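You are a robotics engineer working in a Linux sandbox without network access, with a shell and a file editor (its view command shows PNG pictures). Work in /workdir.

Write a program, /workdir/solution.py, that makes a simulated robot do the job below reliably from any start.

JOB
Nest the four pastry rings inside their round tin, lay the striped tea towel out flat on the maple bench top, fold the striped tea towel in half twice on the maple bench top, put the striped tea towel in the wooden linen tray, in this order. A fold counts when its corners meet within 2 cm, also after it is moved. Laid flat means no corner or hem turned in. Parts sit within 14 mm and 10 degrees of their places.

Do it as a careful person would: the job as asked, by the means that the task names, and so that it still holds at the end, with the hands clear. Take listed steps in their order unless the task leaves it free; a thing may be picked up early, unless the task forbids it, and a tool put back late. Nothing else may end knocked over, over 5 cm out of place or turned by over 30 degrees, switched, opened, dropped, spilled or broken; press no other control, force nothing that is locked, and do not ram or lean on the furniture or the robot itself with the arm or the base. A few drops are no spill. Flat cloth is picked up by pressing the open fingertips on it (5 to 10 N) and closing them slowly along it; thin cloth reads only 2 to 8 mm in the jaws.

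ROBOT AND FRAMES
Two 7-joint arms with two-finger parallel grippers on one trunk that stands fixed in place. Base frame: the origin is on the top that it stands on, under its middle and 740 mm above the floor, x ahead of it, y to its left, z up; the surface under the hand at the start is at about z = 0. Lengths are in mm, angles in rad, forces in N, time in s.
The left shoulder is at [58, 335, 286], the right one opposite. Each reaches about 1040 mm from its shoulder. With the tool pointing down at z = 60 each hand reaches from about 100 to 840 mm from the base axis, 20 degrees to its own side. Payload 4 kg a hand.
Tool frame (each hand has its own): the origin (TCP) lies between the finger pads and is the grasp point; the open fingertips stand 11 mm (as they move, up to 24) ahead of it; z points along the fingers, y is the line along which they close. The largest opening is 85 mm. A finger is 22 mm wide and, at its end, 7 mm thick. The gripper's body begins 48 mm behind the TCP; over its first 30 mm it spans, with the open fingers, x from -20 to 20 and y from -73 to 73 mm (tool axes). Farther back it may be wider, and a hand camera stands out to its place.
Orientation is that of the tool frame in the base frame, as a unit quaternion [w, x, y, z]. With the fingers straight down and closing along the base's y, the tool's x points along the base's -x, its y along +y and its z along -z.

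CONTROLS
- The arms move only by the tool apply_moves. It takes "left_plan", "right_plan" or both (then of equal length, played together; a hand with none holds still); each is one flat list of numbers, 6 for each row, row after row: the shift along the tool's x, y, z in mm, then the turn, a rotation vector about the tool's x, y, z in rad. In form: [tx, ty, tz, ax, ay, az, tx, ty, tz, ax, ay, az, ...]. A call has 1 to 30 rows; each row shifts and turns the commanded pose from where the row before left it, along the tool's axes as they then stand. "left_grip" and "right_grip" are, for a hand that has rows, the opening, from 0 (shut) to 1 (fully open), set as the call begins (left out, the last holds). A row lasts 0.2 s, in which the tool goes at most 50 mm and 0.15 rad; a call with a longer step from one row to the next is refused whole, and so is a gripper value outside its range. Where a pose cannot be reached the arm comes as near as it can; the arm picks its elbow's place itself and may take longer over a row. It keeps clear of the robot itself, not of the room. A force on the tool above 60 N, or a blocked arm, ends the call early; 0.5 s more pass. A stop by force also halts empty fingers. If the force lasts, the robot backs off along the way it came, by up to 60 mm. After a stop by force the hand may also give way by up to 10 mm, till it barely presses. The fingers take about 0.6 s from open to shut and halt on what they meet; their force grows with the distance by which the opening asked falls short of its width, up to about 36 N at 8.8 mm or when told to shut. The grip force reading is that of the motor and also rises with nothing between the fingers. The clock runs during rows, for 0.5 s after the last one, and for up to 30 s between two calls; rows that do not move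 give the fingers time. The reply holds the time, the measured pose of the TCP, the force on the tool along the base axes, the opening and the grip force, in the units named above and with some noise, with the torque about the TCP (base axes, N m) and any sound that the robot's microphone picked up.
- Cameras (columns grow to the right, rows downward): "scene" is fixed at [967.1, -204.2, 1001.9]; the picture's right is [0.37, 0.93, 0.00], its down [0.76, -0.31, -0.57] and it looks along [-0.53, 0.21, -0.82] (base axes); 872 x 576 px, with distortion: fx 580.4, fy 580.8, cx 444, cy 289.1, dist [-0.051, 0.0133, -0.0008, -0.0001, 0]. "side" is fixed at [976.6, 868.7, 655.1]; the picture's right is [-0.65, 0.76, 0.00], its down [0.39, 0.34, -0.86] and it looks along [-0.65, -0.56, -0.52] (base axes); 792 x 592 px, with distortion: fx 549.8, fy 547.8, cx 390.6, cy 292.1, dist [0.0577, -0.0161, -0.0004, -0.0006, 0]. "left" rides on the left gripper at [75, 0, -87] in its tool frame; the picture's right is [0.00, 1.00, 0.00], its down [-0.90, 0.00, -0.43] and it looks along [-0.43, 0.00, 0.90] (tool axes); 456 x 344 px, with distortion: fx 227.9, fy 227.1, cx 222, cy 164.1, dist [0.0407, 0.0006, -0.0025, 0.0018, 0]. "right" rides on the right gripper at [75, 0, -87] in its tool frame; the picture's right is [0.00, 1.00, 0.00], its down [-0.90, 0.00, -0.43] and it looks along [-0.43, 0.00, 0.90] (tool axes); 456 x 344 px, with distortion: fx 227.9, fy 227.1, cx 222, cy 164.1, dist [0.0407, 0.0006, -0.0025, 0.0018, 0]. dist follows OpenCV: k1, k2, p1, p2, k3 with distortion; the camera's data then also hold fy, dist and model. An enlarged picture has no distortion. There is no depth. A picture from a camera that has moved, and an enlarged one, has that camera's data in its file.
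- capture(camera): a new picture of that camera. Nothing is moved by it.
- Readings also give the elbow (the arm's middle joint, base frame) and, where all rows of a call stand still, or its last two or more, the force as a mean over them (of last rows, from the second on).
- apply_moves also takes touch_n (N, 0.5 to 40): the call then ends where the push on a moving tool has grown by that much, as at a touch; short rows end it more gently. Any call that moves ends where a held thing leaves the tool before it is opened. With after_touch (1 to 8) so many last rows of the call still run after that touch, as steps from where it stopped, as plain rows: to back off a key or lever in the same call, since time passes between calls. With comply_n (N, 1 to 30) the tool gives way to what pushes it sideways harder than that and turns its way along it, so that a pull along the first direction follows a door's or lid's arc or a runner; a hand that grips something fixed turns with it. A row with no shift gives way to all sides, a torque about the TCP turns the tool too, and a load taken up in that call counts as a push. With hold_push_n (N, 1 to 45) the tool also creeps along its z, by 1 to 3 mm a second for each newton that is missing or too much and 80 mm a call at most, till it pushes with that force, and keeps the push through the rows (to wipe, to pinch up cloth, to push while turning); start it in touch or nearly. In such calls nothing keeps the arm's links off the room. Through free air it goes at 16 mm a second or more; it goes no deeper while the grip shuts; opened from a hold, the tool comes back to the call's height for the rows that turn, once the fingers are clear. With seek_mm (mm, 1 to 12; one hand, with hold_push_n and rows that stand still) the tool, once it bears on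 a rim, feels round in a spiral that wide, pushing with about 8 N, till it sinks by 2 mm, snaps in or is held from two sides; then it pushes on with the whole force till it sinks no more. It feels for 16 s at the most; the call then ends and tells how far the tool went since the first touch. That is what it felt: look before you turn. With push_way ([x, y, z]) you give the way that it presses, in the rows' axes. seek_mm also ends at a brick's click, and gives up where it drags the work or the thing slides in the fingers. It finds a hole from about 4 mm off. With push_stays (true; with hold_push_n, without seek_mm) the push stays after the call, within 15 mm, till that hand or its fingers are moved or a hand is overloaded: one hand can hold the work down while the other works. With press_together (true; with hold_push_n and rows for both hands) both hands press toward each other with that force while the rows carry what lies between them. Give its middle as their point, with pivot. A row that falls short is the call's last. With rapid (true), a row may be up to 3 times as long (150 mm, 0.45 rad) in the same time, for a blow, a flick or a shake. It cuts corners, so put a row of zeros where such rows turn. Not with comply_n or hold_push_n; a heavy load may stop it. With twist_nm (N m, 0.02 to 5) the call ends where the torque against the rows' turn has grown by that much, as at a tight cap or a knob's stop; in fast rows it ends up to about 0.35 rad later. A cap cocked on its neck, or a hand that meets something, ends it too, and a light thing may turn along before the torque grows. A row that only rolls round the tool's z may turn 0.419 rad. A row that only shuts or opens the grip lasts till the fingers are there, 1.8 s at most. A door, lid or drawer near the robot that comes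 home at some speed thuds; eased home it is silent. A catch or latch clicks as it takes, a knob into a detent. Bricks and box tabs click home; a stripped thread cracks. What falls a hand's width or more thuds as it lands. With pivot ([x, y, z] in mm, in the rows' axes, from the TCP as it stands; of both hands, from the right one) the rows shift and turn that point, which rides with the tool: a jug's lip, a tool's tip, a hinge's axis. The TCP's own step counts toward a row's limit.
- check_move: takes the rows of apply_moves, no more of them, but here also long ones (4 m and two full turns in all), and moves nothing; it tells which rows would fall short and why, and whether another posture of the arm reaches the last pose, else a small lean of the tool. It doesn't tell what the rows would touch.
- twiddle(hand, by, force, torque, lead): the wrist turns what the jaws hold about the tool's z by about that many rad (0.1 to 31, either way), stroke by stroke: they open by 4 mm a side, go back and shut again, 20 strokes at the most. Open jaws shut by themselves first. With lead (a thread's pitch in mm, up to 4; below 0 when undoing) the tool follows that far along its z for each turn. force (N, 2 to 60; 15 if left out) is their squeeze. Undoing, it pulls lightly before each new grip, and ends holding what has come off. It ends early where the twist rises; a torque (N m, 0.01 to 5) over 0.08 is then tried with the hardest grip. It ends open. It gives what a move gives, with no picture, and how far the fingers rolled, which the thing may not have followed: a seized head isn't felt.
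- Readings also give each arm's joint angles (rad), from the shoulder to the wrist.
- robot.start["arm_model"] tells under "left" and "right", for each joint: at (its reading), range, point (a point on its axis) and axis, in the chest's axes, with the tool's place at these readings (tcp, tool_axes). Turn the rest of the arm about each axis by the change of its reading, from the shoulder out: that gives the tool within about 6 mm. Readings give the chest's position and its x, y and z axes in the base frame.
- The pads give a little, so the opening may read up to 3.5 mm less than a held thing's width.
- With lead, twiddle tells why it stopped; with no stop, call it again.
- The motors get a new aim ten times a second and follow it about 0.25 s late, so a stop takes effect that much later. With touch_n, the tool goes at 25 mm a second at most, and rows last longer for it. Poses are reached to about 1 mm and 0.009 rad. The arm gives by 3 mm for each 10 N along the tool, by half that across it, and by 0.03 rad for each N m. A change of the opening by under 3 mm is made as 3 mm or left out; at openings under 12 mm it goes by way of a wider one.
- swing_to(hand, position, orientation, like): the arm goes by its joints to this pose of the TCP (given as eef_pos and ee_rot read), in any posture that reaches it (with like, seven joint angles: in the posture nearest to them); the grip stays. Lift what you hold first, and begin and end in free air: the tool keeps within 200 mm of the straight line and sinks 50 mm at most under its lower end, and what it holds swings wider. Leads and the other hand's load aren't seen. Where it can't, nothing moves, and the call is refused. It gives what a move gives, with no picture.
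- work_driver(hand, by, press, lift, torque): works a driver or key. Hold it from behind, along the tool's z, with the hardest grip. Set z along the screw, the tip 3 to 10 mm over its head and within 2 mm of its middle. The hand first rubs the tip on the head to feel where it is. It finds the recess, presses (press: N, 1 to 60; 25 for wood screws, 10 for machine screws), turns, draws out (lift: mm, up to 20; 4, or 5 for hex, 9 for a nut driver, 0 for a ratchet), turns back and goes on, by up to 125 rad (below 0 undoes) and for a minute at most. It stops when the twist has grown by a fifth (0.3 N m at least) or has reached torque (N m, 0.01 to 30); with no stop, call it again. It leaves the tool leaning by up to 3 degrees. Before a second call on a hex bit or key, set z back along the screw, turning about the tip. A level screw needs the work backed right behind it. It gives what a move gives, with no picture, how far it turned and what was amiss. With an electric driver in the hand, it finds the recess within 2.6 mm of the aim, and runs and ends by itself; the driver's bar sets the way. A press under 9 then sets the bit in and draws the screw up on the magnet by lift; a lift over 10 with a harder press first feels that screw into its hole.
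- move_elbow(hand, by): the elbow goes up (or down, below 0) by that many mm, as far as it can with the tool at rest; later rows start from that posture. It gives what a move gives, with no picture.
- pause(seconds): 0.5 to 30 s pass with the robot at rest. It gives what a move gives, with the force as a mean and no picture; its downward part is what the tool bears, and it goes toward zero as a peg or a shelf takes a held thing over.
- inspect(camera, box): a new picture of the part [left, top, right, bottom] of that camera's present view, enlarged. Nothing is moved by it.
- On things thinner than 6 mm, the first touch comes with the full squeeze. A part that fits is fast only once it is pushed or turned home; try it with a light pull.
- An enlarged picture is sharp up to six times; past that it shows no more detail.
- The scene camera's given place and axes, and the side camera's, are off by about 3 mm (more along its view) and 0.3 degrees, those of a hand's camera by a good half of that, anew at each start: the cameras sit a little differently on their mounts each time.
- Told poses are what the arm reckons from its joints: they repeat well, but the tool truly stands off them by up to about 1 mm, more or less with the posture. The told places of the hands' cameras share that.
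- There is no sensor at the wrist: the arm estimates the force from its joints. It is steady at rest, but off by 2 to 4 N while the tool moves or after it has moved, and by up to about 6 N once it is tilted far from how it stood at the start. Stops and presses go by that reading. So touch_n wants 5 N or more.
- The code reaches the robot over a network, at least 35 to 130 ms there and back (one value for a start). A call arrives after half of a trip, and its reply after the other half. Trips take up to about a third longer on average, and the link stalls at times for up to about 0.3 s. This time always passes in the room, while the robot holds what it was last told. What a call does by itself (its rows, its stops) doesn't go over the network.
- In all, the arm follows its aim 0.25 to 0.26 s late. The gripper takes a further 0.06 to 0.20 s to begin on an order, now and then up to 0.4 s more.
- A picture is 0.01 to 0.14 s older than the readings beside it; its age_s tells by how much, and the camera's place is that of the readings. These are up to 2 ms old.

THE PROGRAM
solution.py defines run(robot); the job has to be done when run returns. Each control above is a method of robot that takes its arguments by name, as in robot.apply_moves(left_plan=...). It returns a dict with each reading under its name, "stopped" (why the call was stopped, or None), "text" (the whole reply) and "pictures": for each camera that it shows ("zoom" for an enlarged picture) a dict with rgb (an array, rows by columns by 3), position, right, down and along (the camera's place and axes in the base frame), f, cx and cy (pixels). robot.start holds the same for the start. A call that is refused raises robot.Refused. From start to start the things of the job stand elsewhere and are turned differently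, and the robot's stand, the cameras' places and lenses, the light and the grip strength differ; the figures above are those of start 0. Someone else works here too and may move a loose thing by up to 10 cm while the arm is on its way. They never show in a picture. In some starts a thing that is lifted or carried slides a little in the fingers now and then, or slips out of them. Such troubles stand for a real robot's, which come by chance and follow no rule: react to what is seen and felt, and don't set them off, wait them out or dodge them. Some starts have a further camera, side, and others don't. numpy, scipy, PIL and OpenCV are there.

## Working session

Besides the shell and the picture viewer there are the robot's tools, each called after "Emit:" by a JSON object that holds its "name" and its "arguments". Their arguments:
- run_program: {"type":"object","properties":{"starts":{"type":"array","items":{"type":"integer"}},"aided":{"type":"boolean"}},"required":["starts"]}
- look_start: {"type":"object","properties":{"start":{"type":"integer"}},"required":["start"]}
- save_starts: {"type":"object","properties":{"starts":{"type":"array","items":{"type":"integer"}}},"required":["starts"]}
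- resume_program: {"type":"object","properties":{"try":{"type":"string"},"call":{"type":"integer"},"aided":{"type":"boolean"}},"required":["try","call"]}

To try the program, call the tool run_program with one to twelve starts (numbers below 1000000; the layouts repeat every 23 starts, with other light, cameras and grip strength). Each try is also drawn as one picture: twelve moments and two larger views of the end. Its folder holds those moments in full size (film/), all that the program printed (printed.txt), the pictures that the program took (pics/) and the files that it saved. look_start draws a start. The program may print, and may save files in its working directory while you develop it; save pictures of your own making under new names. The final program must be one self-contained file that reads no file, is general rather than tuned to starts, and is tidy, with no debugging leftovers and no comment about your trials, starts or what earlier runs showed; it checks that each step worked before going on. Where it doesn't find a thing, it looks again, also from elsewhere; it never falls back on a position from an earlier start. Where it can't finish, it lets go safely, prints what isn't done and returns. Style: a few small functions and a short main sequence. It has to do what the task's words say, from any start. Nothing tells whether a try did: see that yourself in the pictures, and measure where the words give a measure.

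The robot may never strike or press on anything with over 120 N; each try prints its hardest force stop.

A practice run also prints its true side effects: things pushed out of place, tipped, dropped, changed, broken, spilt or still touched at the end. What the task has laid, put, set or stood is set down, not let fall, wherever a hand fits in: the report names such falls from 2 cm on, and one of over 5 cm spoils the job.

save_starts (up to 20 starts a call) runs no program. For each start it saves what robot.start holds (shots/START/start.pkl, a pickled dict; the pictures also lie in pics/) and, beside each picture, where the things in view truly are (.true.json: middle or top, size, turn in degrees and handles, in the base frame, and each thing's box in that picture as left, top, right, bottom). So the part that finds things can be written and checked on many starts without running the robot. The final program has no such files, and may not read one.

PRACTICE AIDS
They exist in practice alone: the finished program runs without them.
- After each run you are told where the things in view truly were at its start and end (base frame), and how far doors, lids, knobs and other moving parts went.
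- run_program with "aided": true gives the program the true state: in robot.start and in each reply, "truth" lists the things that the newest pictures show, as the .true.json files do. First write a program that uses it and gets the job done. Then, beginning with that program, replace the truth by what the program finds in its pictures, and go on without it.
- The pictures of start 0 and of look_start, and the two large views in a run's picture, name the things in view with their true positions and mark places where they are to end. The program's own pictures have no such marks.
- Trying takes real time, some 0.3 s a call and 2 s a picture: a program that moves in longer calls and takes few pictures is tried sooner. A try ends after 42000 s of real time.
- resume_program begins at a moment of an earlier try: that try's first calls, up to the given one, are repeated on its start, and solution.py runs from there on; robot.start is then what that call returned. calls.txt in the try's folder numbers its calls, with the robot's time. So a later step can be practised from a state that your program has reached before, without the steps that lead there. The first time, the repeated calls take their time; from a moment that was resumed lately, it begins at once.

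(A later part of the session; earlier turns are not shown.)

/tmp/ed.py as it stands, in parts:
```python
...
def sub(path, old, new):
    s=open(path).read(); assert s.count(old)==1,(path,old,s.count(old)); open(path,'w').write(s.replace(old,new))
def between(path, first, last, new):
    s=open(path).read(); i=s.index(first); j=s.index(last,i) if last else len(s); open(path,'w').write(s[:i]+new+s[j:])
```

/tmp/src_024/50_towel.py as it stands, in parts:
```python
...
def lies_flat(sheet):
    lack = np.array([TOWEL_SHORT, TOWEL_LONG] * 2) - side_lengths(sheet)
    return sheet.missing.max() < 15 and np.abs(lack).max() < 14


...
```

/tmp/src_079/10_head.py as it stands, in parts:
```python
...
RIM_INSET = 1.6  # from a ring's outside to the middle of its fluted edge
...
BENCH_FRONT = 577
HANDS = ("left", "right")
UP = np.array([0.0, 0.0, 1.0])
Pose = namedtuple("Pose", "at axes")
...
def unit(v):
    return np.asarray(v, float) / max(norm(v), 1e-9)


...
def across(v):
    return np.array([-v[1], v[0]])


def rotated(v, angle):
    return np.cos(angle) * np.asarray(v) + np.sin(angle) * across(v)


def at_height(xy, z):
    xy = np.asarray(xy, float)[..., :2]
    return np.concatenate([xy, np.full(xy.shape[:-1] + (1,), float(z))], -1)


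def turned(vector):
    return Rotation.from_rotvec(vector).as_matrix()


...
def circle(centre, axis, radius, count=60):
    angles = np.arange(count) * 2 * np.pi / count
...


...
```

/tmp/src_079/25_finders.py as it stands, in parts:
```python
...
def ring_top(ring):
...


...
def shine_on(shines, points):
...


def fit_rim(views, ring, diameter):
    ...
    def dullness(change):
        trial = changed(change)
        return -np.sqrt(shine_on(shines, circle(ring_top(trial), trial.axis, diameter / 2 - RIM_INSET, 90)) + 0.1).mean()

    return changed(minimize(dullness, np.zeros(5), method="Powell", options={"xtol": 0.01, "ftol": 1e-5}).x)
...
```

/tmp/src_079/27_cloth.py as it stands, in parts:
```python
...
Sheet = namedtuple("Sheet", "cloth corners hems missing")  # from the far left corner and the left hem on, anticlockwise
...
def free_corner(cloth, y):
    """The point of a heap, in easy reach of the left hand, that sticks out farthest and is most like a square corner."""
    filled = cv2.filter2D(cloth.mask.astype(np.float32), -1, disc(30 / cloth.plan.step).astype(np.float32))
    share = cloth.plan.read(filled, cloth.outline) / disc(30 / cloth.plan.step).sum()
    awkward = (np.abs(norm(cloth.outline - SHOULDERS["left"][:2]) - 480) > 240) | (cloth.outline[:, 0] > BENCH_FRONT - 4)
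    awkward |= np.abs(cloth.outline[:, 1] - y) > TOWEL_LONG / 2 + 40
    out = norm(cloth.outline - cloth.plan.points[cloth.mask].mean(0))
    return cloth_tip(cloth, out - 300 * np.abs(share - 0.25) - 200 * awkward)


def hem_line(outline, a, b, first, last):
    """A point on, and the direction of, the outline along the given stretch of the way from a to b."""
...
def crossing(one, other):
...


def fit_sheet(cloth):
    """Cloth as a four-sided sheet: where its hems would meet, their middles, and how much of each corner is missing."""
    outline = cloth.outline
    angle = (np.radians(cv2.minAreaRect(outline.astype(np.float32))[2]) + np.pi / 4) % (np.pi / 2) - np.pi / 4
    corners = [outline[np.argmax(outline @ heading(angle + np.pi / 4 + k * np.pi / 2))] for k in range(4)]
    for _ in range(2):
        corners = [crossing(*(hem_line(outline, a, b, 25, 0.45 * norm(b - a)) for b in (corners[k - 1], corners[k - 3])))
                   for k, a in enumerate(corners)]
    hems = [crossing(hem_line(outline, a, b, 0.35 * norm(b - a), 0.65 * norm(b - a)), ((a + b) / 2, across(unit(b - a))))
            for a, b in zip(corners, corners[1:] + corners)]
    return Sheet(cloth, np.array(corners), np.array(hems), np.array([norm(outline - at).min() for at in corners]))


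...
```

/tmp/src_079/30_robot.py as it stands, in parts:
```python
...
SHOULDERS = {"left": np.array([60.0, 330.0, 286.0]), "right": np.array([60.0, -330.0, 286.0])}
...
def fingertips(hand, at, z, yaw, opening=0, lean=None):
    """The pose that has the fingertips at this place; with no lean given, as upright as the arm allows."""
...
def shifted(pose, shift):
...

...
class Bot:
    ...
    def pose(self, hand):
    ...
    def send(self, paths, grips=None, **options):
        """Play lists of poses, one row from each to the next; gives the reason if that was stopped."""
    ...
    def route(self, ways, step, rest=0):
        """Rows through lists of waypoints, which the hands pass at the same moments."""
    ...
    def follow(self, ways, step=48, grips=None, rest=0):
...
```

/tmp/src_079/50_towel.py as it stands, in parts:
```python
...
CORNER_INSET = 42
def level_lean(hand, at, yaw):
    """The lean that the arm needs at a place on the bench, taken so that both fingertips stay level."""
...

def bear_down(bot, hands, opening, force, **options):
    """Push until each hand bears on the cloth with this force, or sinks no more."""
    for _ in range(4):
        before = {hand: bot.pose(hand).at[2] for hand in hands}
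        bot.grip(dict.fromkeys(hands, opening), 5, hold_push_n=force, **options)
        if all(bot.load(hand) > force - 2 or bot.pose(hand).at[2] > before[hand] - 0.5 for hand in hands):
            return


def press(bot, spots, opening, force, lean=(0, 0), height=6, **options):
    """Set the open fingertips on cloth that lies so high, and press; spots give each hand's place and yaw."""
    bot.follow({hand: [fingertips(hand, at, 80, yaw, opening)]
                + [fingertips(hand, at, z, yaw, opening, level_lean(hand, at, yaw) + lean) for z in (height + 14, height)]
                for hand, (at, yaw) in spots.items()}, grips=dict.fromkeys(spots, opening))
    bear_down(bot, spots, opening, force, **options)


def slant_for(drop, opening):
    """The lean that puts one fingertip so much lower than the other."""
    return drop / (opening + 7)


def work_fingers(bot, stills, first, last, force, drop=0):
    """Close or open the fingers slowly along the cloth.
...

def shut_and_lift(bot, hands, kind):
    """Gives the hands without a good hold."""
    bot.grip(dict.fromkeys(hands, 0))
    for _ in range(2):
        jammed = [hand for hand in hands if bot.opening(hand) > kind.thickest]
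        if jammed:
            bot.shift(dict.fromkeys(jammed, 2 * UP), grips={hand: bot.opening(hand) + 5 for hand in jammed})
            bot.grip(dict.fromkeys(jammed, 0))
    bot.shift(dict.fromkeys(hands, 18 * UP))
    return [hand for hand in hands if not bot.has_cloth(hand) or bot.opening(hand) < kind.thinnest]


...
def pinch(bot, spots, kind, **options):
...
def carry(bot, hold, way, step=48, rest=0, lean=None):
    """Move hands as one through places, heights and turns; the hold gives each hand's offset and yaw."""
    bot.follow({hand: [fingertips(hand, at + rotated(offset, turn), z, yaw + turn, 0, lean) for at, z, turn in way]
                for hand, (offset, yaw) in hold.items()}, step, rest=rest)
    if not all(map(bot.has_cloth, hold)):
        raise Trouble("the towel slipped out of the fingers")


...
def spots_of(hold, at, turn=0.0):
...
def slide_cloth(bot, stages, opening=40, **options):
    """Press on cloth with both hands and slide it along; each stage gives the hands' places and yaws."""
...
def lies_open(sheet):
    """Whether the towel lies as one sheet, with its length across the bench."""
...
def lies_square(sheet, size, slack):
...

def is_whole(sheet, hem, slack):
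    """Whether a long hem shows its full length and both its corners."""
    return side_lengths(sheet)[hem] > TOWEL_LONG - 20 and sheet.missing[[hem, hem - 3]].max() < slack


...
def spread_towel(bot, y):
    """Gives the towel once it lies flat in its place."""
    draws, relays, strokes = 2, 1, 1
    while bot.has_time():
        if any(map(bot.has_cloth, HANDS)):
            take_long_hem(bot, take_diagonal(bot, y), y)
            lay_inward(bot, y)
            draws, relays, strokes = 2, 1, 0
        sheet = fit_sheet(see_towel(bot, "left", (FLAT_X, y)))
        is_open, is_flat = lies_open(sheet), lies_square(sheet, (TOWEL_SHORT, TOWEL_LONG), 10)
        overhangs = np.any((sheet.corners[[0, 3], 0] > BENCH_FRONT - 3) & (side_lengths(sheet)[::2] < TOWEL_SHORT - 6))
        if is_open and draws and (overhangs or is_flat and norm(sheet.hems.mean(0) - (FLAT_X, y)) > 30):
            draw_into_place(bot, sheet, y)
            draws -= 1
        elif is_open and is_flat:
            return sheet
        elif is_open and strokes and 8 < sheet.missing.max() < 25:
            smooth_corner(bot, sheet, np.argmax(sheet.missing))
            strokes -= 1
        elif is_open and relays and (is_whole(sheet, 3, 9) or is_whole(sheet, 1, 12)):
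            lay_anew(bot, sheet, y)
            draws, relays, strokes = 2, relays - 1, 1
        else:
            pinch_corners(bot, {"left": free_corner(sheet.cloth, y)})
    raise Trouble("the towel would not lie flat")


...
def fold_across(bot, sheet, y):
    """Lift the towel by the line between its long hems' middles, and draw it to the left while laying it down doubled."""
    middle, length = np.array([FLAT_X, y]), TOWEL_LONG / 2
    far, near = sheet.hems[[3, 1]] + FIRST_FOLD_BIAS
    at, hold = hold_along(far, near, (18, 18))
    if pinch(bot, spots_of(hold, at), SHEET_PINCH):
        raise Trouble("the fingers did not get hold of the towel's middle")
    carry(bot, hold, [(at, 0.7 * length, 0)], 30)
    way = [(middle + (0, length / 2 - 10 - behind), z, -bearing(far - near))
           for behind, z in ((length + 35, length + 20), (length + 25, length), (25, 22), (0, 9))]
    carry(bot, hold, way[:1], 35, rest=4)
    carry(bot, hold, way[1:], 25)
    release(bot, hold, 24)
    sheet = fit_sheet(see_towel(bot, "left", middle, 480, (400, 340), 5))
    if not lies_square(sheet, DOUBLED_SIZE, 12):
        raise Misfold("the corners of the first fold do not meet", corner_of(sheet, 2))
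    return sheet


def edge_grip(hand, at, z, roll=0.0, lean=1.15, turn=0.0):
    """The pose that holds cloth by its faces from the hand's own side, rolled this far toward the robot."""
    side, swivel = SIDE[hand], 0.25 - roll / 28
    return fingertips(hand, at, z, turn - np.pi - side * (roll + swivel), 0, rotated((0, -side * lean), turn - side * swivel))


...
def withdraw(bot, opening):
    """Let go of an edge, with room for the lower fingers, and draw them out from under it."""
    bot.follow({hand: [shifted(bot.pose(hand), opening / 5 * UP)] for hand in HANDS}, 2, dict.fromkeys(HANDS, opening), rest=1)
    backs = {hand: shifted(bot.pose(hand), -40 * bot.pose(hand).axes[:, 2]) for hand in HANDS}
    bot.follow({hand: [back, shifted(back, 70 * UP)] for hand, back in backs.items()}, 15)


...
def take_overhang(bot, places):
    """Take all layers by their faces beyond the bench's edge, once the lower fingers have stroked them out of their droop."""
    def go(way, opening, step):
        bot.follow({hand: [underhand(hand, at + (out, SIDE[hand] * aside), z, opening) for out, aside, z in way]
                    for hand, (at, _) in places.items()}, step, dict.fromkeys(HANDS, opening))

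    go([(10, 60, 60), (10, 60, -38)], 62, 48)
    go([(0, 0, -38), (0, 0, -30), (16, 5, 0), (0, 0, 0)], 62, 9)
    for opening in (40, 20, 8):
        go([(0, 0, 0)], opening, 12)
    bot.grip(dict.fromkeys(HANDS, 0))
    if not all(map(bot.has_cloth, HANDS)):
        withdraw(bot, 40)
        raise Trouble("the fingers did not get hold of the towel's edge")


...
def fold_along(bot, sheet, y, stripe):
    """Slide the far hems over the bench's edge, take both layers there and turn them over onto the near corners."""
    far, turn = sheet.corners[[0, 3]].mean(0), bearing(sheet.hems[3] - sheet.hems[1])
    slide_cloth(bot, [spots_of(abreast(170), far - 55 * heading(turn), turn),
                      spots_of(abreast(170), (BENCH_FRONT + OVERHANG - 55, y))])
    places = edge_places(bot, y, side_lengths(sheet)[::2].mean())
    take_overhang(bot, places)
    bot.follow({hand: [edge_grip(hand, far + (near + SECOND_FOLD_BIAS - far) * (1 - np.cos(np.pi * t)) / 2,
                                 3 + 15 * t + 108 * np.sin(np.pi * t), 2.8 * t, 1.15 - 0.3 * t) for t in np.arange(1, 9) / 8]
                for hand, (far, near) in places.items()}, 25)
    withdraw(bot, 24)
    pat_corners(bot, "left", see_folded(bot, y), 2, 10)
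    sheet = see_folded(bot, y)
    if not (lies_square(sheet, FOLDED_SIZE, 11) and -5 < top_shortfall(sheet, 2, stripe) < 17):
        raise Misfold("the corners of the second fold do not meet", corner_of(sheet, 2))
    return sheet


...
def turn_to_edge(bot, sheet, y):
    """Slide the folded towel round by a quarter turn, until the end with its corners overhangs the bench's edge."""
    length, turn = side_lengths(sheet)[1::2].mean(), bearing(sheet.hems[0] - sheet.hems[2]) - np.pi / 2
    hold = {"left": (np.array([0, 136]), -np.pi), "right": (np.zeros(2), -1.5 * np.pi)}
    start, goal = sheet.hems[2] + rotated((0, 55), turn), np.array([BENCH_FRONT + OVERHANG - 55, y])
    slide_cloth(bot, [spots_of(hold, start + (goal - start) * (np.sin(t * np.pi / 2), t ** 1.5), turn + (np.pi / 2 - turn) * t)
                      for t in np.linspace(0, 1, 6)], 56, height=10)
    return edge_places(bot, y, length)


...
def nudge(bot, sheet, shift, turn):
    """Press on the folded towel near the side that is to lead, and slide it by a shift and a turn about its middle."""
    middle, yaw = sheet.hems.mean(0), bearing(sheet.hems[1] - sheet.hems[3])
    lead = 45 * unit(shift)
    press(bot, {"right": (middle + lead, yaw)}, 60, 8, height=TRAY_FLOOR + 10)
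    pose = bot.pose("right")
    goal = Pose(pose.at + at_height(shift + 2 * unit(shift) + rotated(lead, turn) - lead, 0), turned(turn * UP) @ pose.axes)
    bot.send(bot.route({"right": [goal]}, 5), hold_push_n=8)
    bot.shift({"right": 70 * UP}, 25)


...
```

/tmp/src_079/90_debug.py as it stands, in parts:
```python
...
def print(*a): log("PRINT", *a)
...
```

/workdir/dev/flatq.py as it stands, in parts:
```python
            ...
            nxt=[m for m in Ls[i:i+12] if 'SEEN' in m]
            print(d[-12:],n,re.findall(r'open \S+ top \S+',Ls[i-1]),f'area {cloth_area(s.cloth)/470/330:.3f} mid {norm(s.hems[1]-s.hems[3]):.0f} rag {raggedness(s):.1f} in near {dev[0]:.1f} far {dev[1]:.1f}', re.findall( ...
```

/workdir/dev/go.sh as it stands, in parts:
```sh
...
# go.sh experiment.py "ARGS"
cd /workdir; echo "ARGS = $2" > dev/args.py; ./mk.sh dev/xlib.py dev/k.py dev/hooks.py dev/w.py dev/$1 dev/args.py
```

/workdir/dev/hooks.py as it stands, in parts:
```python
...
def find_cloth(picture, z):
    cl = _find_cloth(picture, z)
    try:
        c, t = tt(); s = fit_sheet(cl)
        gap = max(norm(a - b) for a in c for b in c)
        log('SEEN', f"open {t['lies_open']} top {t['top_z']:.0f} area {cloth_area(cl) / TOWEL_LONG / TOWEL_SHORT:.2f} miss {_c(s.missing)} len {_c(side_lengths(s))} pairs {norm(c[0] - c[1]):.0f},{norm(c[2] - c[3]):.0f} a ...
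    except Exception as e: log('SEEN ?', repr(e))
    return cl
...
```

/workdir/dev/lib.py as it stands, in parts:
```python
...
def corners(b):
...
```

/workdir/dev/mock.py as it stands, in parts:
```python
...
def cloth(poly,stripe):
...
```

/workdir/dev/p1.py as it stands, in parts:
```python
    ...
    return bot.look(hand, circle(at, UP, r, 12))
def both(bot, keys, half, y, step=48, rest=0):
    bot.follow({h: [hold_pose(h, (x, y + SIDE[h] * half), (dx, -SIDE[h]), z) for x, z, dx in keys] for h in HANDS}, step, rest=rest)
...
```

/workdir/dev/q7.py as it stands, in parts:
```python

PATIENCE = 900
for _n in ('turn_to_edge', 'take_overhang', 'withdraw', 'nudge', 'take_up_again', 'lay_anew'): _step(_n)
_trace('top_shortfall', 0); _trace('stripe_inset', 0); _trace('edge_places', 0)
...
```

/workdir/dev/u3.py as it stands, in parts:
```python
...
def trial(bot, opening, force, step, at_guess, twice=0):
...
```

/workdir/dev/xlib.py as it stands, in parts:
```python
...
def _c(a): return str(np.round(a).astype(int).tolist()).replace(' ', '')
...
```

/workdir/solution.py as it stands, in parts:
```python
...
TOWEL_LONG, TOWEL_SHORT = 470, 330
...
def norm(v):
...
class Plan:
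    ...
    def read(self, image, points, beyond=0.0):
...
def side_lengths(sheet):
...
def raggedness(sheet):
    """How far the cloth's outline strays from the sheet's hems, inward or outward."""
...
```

View /workdir/v/out.png

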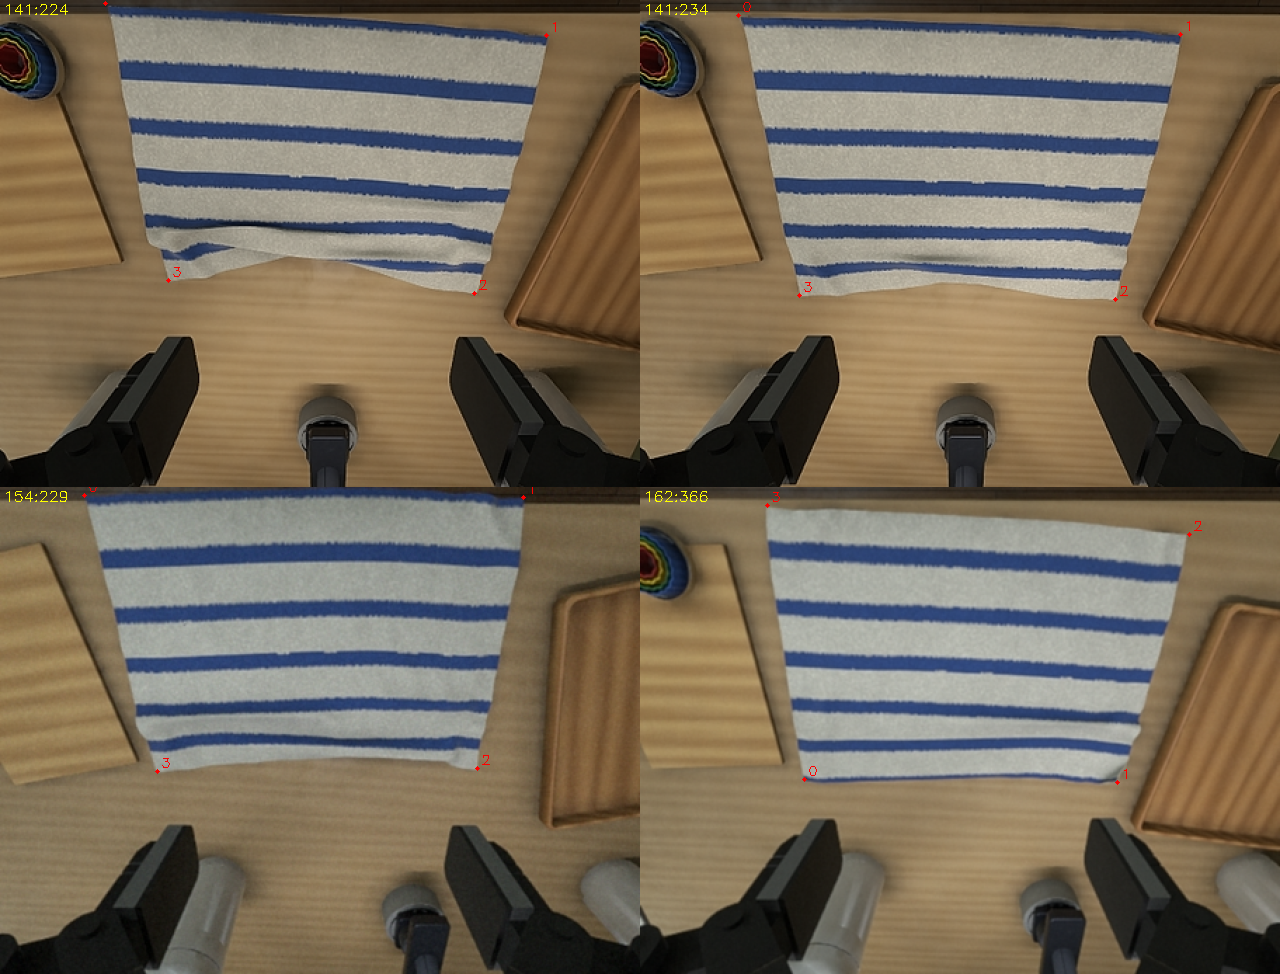

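```bash
cd /workdir; python3 - <<'EOF'
exec(open('/tmp/ed.py').read())
p='src/50_towel.py'
sub(p,'''def is_whole(sheet''','''def lies_flat(sheet):
    """Whether no corner is turned in, and no hem in its middle either."""
    size = np.array([TOWEL_SHORT, TOWEL_LONG])
    return lies_square(sheet, size, 10) and all(norm(sheet.hems[[1, 0]] - sheet.hems[[3, 2]]) > size - (5, 9))


def is_whole(sheet''')
sub(p,'''lies_open(sheet), lies_square(sheet, (TOWEL_SHORT, TOWEL_LONG), 10)''','''lies_open(sheet), lies_flat(sheet)''')
sub('dev/flatq.py',"mid {norm(s.hems[1]-s.hems[3]):.0f}","mid {norm(s.hems[1]-s.hems[3]):.0f} {norm(s.hems[0]-s.hems[2]):.0f} {lies_flat(s)}")
EOF
./mk.sh final; python3 dev/flatq.py 074 067 065 | cut -c1-90; awk 'length>120{print FILENAME": "FNR": "length}' src/[1-8]*.py; python3 - <<'EOF'
import ast,re
s=open('/workdir/solution.py').read(); t=ast.parse(s)
names=[]
for n in ast.walk(t):
    if isinstance(n,(ast.FunctionDef,ast.ClassDef)): names.append(n.name)
for n in t.body:
    if isinstance(n,ast.Assign):
        for x in ast.walk(n.targets[0]):
            if isinstance(x,ast.Name): names.append(x.id)
    if isinstance(n,(ast.Import,ast.ImportFrom)): names+=[a.asname or a.name for a in n.names]
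print([n for n in names if len(re.findall(r'\b'+n+r'\b',s))<2])
for f in ast.walk(t):
    if isinstance(f,ast.FunctionDef):
        used={x.id for x in ast.walk(f) if isinstance(x,ast.Name) and isinstance(x.ctx,ast.Load)}
        un=[a.arg for a in f.args.args if a.arg not in used and a.arg!='self']+[x.id for x in ast.walk(f) if isinstance(x,ast.Name) and isinstance(x.ctx,ast.Store) and x.id not in used and x.id!='_']
        if un: print(f.name,un)
EOF
```

```text
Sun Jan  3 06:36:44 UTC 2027
074_start152 227 ['open 1.0 top 13'] area 1.023 mid 334 473 True rag 5.3 in near 3.1 far 2
074_start153 260 ['open 1.0 top 9'] area 1.027 mid 335 473 True rag 6.9 in near 3.8 far 1.
074_start154 238 ['open 0.96 top 17'] area 0.982 mid 319 468 False rag 7.2 in near 17.4 fa
074_start154 501 ['open 0.99 top 10'] area 1.017 mid 334 469 True rag 7.0 in near 1.8 far 
074_start156 235 ['open 1.0 top 7'] area 1.017 mid 333 470 True rag 6.1 in near 2.1 far 1.
074_start157 214 ['open 1.0 top 9'] area 1.027 mid 334 473 True rag 3.4 in near 2.1 far 0.
074_start158 210 ['open 0.99 top 13'] area 1.017 mid 332 470 True rag 4.6 in near 4.7 far 
074_start159 221 ['open 0.99 top 13'] area 1.014 mid 335 469 True rag 6.4 in near 1.2 far 
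074_start160 279 ['open 0.99 top 8'] area 1.026 mid 335 473 True rag 3.0 in near 2.5 far 2
074_start161 307 ['open 1.0 top 8'] area 1.021 mid 334 470 True rag 3.4 in near 1.4 far 1.
074_start162 417 ['open 0.97 top 21'] area 0.996 mid 319 474 False rag 8.0 in near 15.7 fa
074_start163 267 ['open 1.0 top 9'] area 1.029 mid 334 474 True rag 6.6 in near 1.6 far 1.
067_start140 249 ['open 0.99 top 11'] area 1.020 mid 334 471 True rag 8.1 in near 1.6 far 
067_start141 234 ['open 0.96 top 17'] area 0.981 mid 309 472 False rag 8.9 in near 31.8 fa
067_start142 216 ['open 0.98 top 10'] area 1.006 mid 331 467 True rag 4.5 in near 2.9 far 
067_start143 199 ['open 1.0 top 10'] area 1.013 mid 333 469 True rag 4.2 in near 1.5 far 0
067_start144 430 ['open 1.0 top 9'] area 1.028 mid 334 474 True rag 4.0 in near 2.3 far 0.
067_start145 293 ['open 1.0 top 14'] area 1.024 mid 333 471 True rag 3.0 in near 2.5 far 0
067_start147 206 ['open 0.99 top 13'] area 1.018 mid 333 469 True rag 5.0 in near 5.9 far 
067_start149 219 ['open 1.0 top 9'] area 1.010 mid 331 469 True rag 3.4 in near 2.5 far -0
067_start151 200 ['open 0.98 top 10'] area 1.005 mid 332 468 True rag 3.2 in near 3.0 far 
067_start151 395 ['open 0.98 top 9'] area 1.020 mid 333 471 True rag 6.0 in near 4.6 far 0
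065_start133 209 ['open 0.98 top 15'] area 1.010 mid 332 470 True rag 4.1 in near 4.4 far 
065_start134 198 ['open 1.0 top 15'] area 1.012 mid 333 468 True rag 6.0 in near 3.1 far 0
065_start136 321 ['open 1.0 top 9'] area 1.027 mid 335 471 True rag 6.8 in near 1.4 far 0.
065_start137 339 ['open 0.98 top 14'] area 1.021 mid 333 469 True rag 8.1 in near 4.2 far 
065_start138 359 ['open 0.98 top 14'] area 1.014 mid 333 469 True rag 5.9 in near 4.9 far 
065_start139 218 ['open 1.0 top 9'] area 1.020 mid 334 471 True rag 7.1 in near 1.2 far 0.
src/25_finders.py: 148: 121
src/27_cloth.py: 32: 121
src/27_cloth.py: 35: 121
src/27_cloth.py: 61: 121
src/27_cloth.py: 63: 121
src/50_towel.py: 30: 122
src/50_towel.py: 358: 122
src/50_towel.py: 379: 126
src/50_towel.py: 395: 127
src/50_towel.py: 407: 126
src/50_towel.py: 442: 125
src/50_towel.py: 459: 127
src/50_towel.py: 485: 124
[]
tin_outline ['picture']
```

```bash
cd /workdir; python3 - <<'EOF'
exec(open('/tmp/ed.py').read())
sub('src/25_finders.py','''        return -np.sqrt(shine_on(shines, circle(ring_top(trial), trial.axis, diameter / 2 - RIM_INSET, 90)) + 0.1).mean()
''','''        rim = circle(ring_top(trial), trial.axis, diameter / 2 - RIM_INSET, 90)
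        return -np.sqrt(shine_on(shines, rim) + 0.1).mean()
''')
c='src/27_cloth.py'
sub(c,'''"""The point of a heap, in easy reach of the left hand, that sticks out farthest and is most like a square corner."""''','''"""The point of a heap, in the left hand's easy reach, that sticks out most and is most like a square corner."""''')
sub(c,'''    awkward = (np.abs(norm(cloth.outline - SHOULDERS["left"][:2]) - 480) > 240) | (cloth.outline[:, 0] > BENCH_FRONT - 4)
    awkward |= np.abs(cloth.outline[:, 1] - y) > TOWEL_LONG / 2 + 40
''','''    awkward = np.abs(norm(cloth.outline - SHOULDERS["left"][:2]) - 480) > 240
    awkward |= (cloth.outline[:, 0] > BENCH_FRONT - 4) | (np.abs(cloth.outline[:, 1] - y) > TOWEL_LONG / 2 + 40)
''')
between(c,'''        corners = [crossing(*(hem_line''','''    return Sheet(''','''        corners = [crossing(*(hem_line(outline, a, b, 25, 0.45 * norm(b - a))
                              for b in (corners[k - 1], corners[k - 3]))) for k, a in enumerate(corners)]
    hems = [crossing(hem_line(outline, a, b, 0.35 * norm(b - a), 0.65 * norm(b - a)),
                     ((a + b) / 2, across(unit(b - a)))) for a, b in zip(corners, corners[1:] + corners)]
''')
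p='src/50_towel.py'
sub(p,'''                + [fingertips(hand, at, z, yaw, opening, level_lean(hand, at, yaw) + lean) for z in (height + 14, height)]
''','''                + [fingertips(hand, at, z, yaw, opening, level_lean(hand, at, yaw)) for z in (height + 14, height)]
''')
sub(p,'''def press(bot, spots, opening, force, lean=(0, 0), height=6, **options):''','''def press(bot, spots, opening, force, height=6):''')
sub(p,'''    bear_down(bot, spots, opening, force, **options)''','''    bear_down(bot, spots, opening, force)''')
sub(p,'''def bear_down(bot, hands, opening, force, **options):''','''def bear_down(bot, hands, opening, force):''')
sub(p,'''5, hold_push_n=force, **options)''','''5, hold_push_n=force)''')
between(p,'def slant_for(','def shut_and_lift(','''def work_fingers(bot, stills, first, last, force):
    """Close or open the fingers slowly along the cloth; each hand's `still` points to a finger that stays put."""
    openings = np.linspace(first, last, 1 + max(5, int(np.ceil(abs(first - last) / 9.5))))
    for before, after in zip(openings, openings[1:]):
        ways = {hand: [shifted(bot.pose(hand), at_height(still, 0) * (before - after) / 2)]
                for hand, still in stills.items()}
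        bot.send(bot.route(ways, 48), dict.fromkeys(stills, after), hold_push_n=force)


''')
sub(p,'''"""Lift the towel by the line between its long hems' middles, and draw it to the left while laying it down doubled."""''','''"""Lift the towel by the line between its long hems' middles, and lay it down doubled while drawing it left."""''')
sub(p,'''    return fingertips(hand, at, z, turn - np.pi - side * (roll + swivel), 0, rotated((0, -side * lean), turn - side * swivel))
''','''    inward = rotated((0, -side), turn - side * swivel)
    return fingertips(hand, at, z, turn - np.pi - side * (roll + swivel), 0, lean * inward)
''')
sub(p,'''    bot.follow({hand: [shifted(bot.pose(hand), opening / 5 * UP)] for hand in HANDS}, 2, dict.fromkeys(HANDS, opening), rest=1)
''','''    bot.follow({hand: [shifted(bot.pose(hand), opening / 5 * UP)] for hand in HANDS}, 2,
               dict.fromkeys(HANDS, opening), rest=1)
''')
sub(p,'''"""Take all layers by their faces beyond the bench's edge, once the lower fingers have stroked them out of their droop."""''','''"""Take all layers by their faces beyond the bench's edge; the lower fingers first stroke out their droop."""''')
sub(p,'''                                 3 + 15 * t + 108 * np.sin(np.pi * t), 2.8 * t, 1.15 - 0.3 * t) for t in np.arange(1, 9) / 8]
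                for hand, (far, near) in places.items()}, 25)''','''                                 3 + 15 * t + 108 * np.sin(np.pi * t), 2.8 * t, 1.15 - 0.3 * t)
                       for t in np.arange(1, 9) / 8] for hand, (far, near) in places.items()}, 25)''')
sub(p,'''    slide_cloth(bot, [spots_of(hold, start + (goal - start) * (np.sin(t * np.pi / 2), t ** 1.5), turn + (np.pi / 2 - turn) * t)
                      for t in np.linspace(0, 1, 6)], 56, height=10)
''','''    way = [(start + (goal - start) * (np.sin(t * np.pi / 2), t ** 1.5), turn + (np.pi / 2 - turn) * t)
           for t in np.linspace(0, 1, 6)]
    slide_cloth(bot, [spots_of(hold, *stage) for stage in way], 56, height=10)
''')
sub(p,'''    goal = Pose(pose.at + at_height(shift + 2 * unit(shift) + rotated(lead, turn) - lead, 0), turned(turn * UP) @ pose.axes)
''','''    travel = shift + 2 * unit(shift) + rotated(lead, turn) - lead
    goal = Pose(pose.at + at_height(travel, 0), turned(turn * UP) @ pose.axes)
''')
EOF
grep -n "lean=\|options" src/50_towel.py; awk 'length>120{print FILENAME": "FNR": "length}' src/[1-8]*.py
```

```text
63:def pinch(bot, spots, kind, **options):
64:    press(bot, spots, kind.opening, kind.force, **options)
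75:def pinch_corners(bot, corners, kinds=CORNER_PINCHES, inset=CORNER_INSET, **options):
79:                            for hand, (tip, inward) in corners.items()}, kind, **options)
86:def carry(bot, hold, way, step=48, rest=0, lean=None):
120:def slide_cloth(bot, stages, opening=40, **options):
122:    press(bot, stages[0], opening, 8, **options)
365:def edge_grip(hand, at, z, roll=0.0, lean=1.15, turn=0.0):
```

```bash
cd /workdir; python3 - <<'EOF'
exec(open('/tmp/ed.py').read())
p='src/50_towel.py'
sub(p,'def pinch(bot, spots, kind, **options):','def pinch(bot, spots, kind, height=6):')
sub(p,'kind.force, **options)','kind.force, height)')
sub(p,'inset=CORNER_INSET, **options):','inset=CORNER_INSET, height=6):')
sub(p,'corners.items()}, kind, **options)','corners.items()}, kind, height)')
sub(p,'step=48, rest=0, lean=None):','step=48, rest=0):')
sub(p,'z, yaw + turn, 0, lean) for','z, yaw + turn) for')
sub(p,'opening=40, **options):','opening=40, height=6):')
sub(p,'opening, 8, **options)','opening, 8, height)')
s=open('dev/q7.py').read().replace('PATIENCE = 900\n',''); s=s.replace("'take_up_again', 'lay_anew')","'take_up_again', 'lay_anew', 'pat_corners')")
open('dev/q7.py','w').write(s)
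h=open('dev/hooks.py').read().replace("""len {_c(side_lengths(s))} pairs""","""len {_c(side_lengths(s))} mid {_c(norm(s.hems[[1, 0]] - s.hems[[3, 2]]))} rag {raggedness(s):.0f} pairs""")
open('dev/hooks.py','w').write(h)
EOF
./mk.sh dev/xlib.py dev/hooks.py dev/q7.py; TIN=450 python3 dev/mock.py 17 | tail -8; grep -n PATIENCE solution.py; cp -r src /tmp/src_080; python3 - <<'EOF'
print([(s,s%23) for s in range(164,190)])
EOF
nproc; uptime
```

```text
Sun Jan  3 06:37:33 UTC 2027
[151|245] MOCK close 136.00 P([395.0, 168.0, 30.0]) P([475.0, 58.0, 30.0]) x46
[189|318] STAGE tray [] 
526:PATIENCE = 1800  # seconds after which a step that went wrong is not begun again
666:        return self.readings["t"] < PATIENCE
[(164, 3), (165, 4), (166, 5), (167, 6), (168, 7), (169, 8), (170, 9), (171, 10), (172, 11), (173, 12), (174, 13), (175, 14), (176, 15), (177, 16), (178, 17), (179, 18), (180, 19), (181, 20), (182, 21), (183, 22), (184, 0), (185, 1), (186, 2), (187, 3), (188, 4), (189, 5)]
2
 06:37:35 up 1 day, 16:17,  0 users,  load average: 0.17, 0.06, 0.01
```

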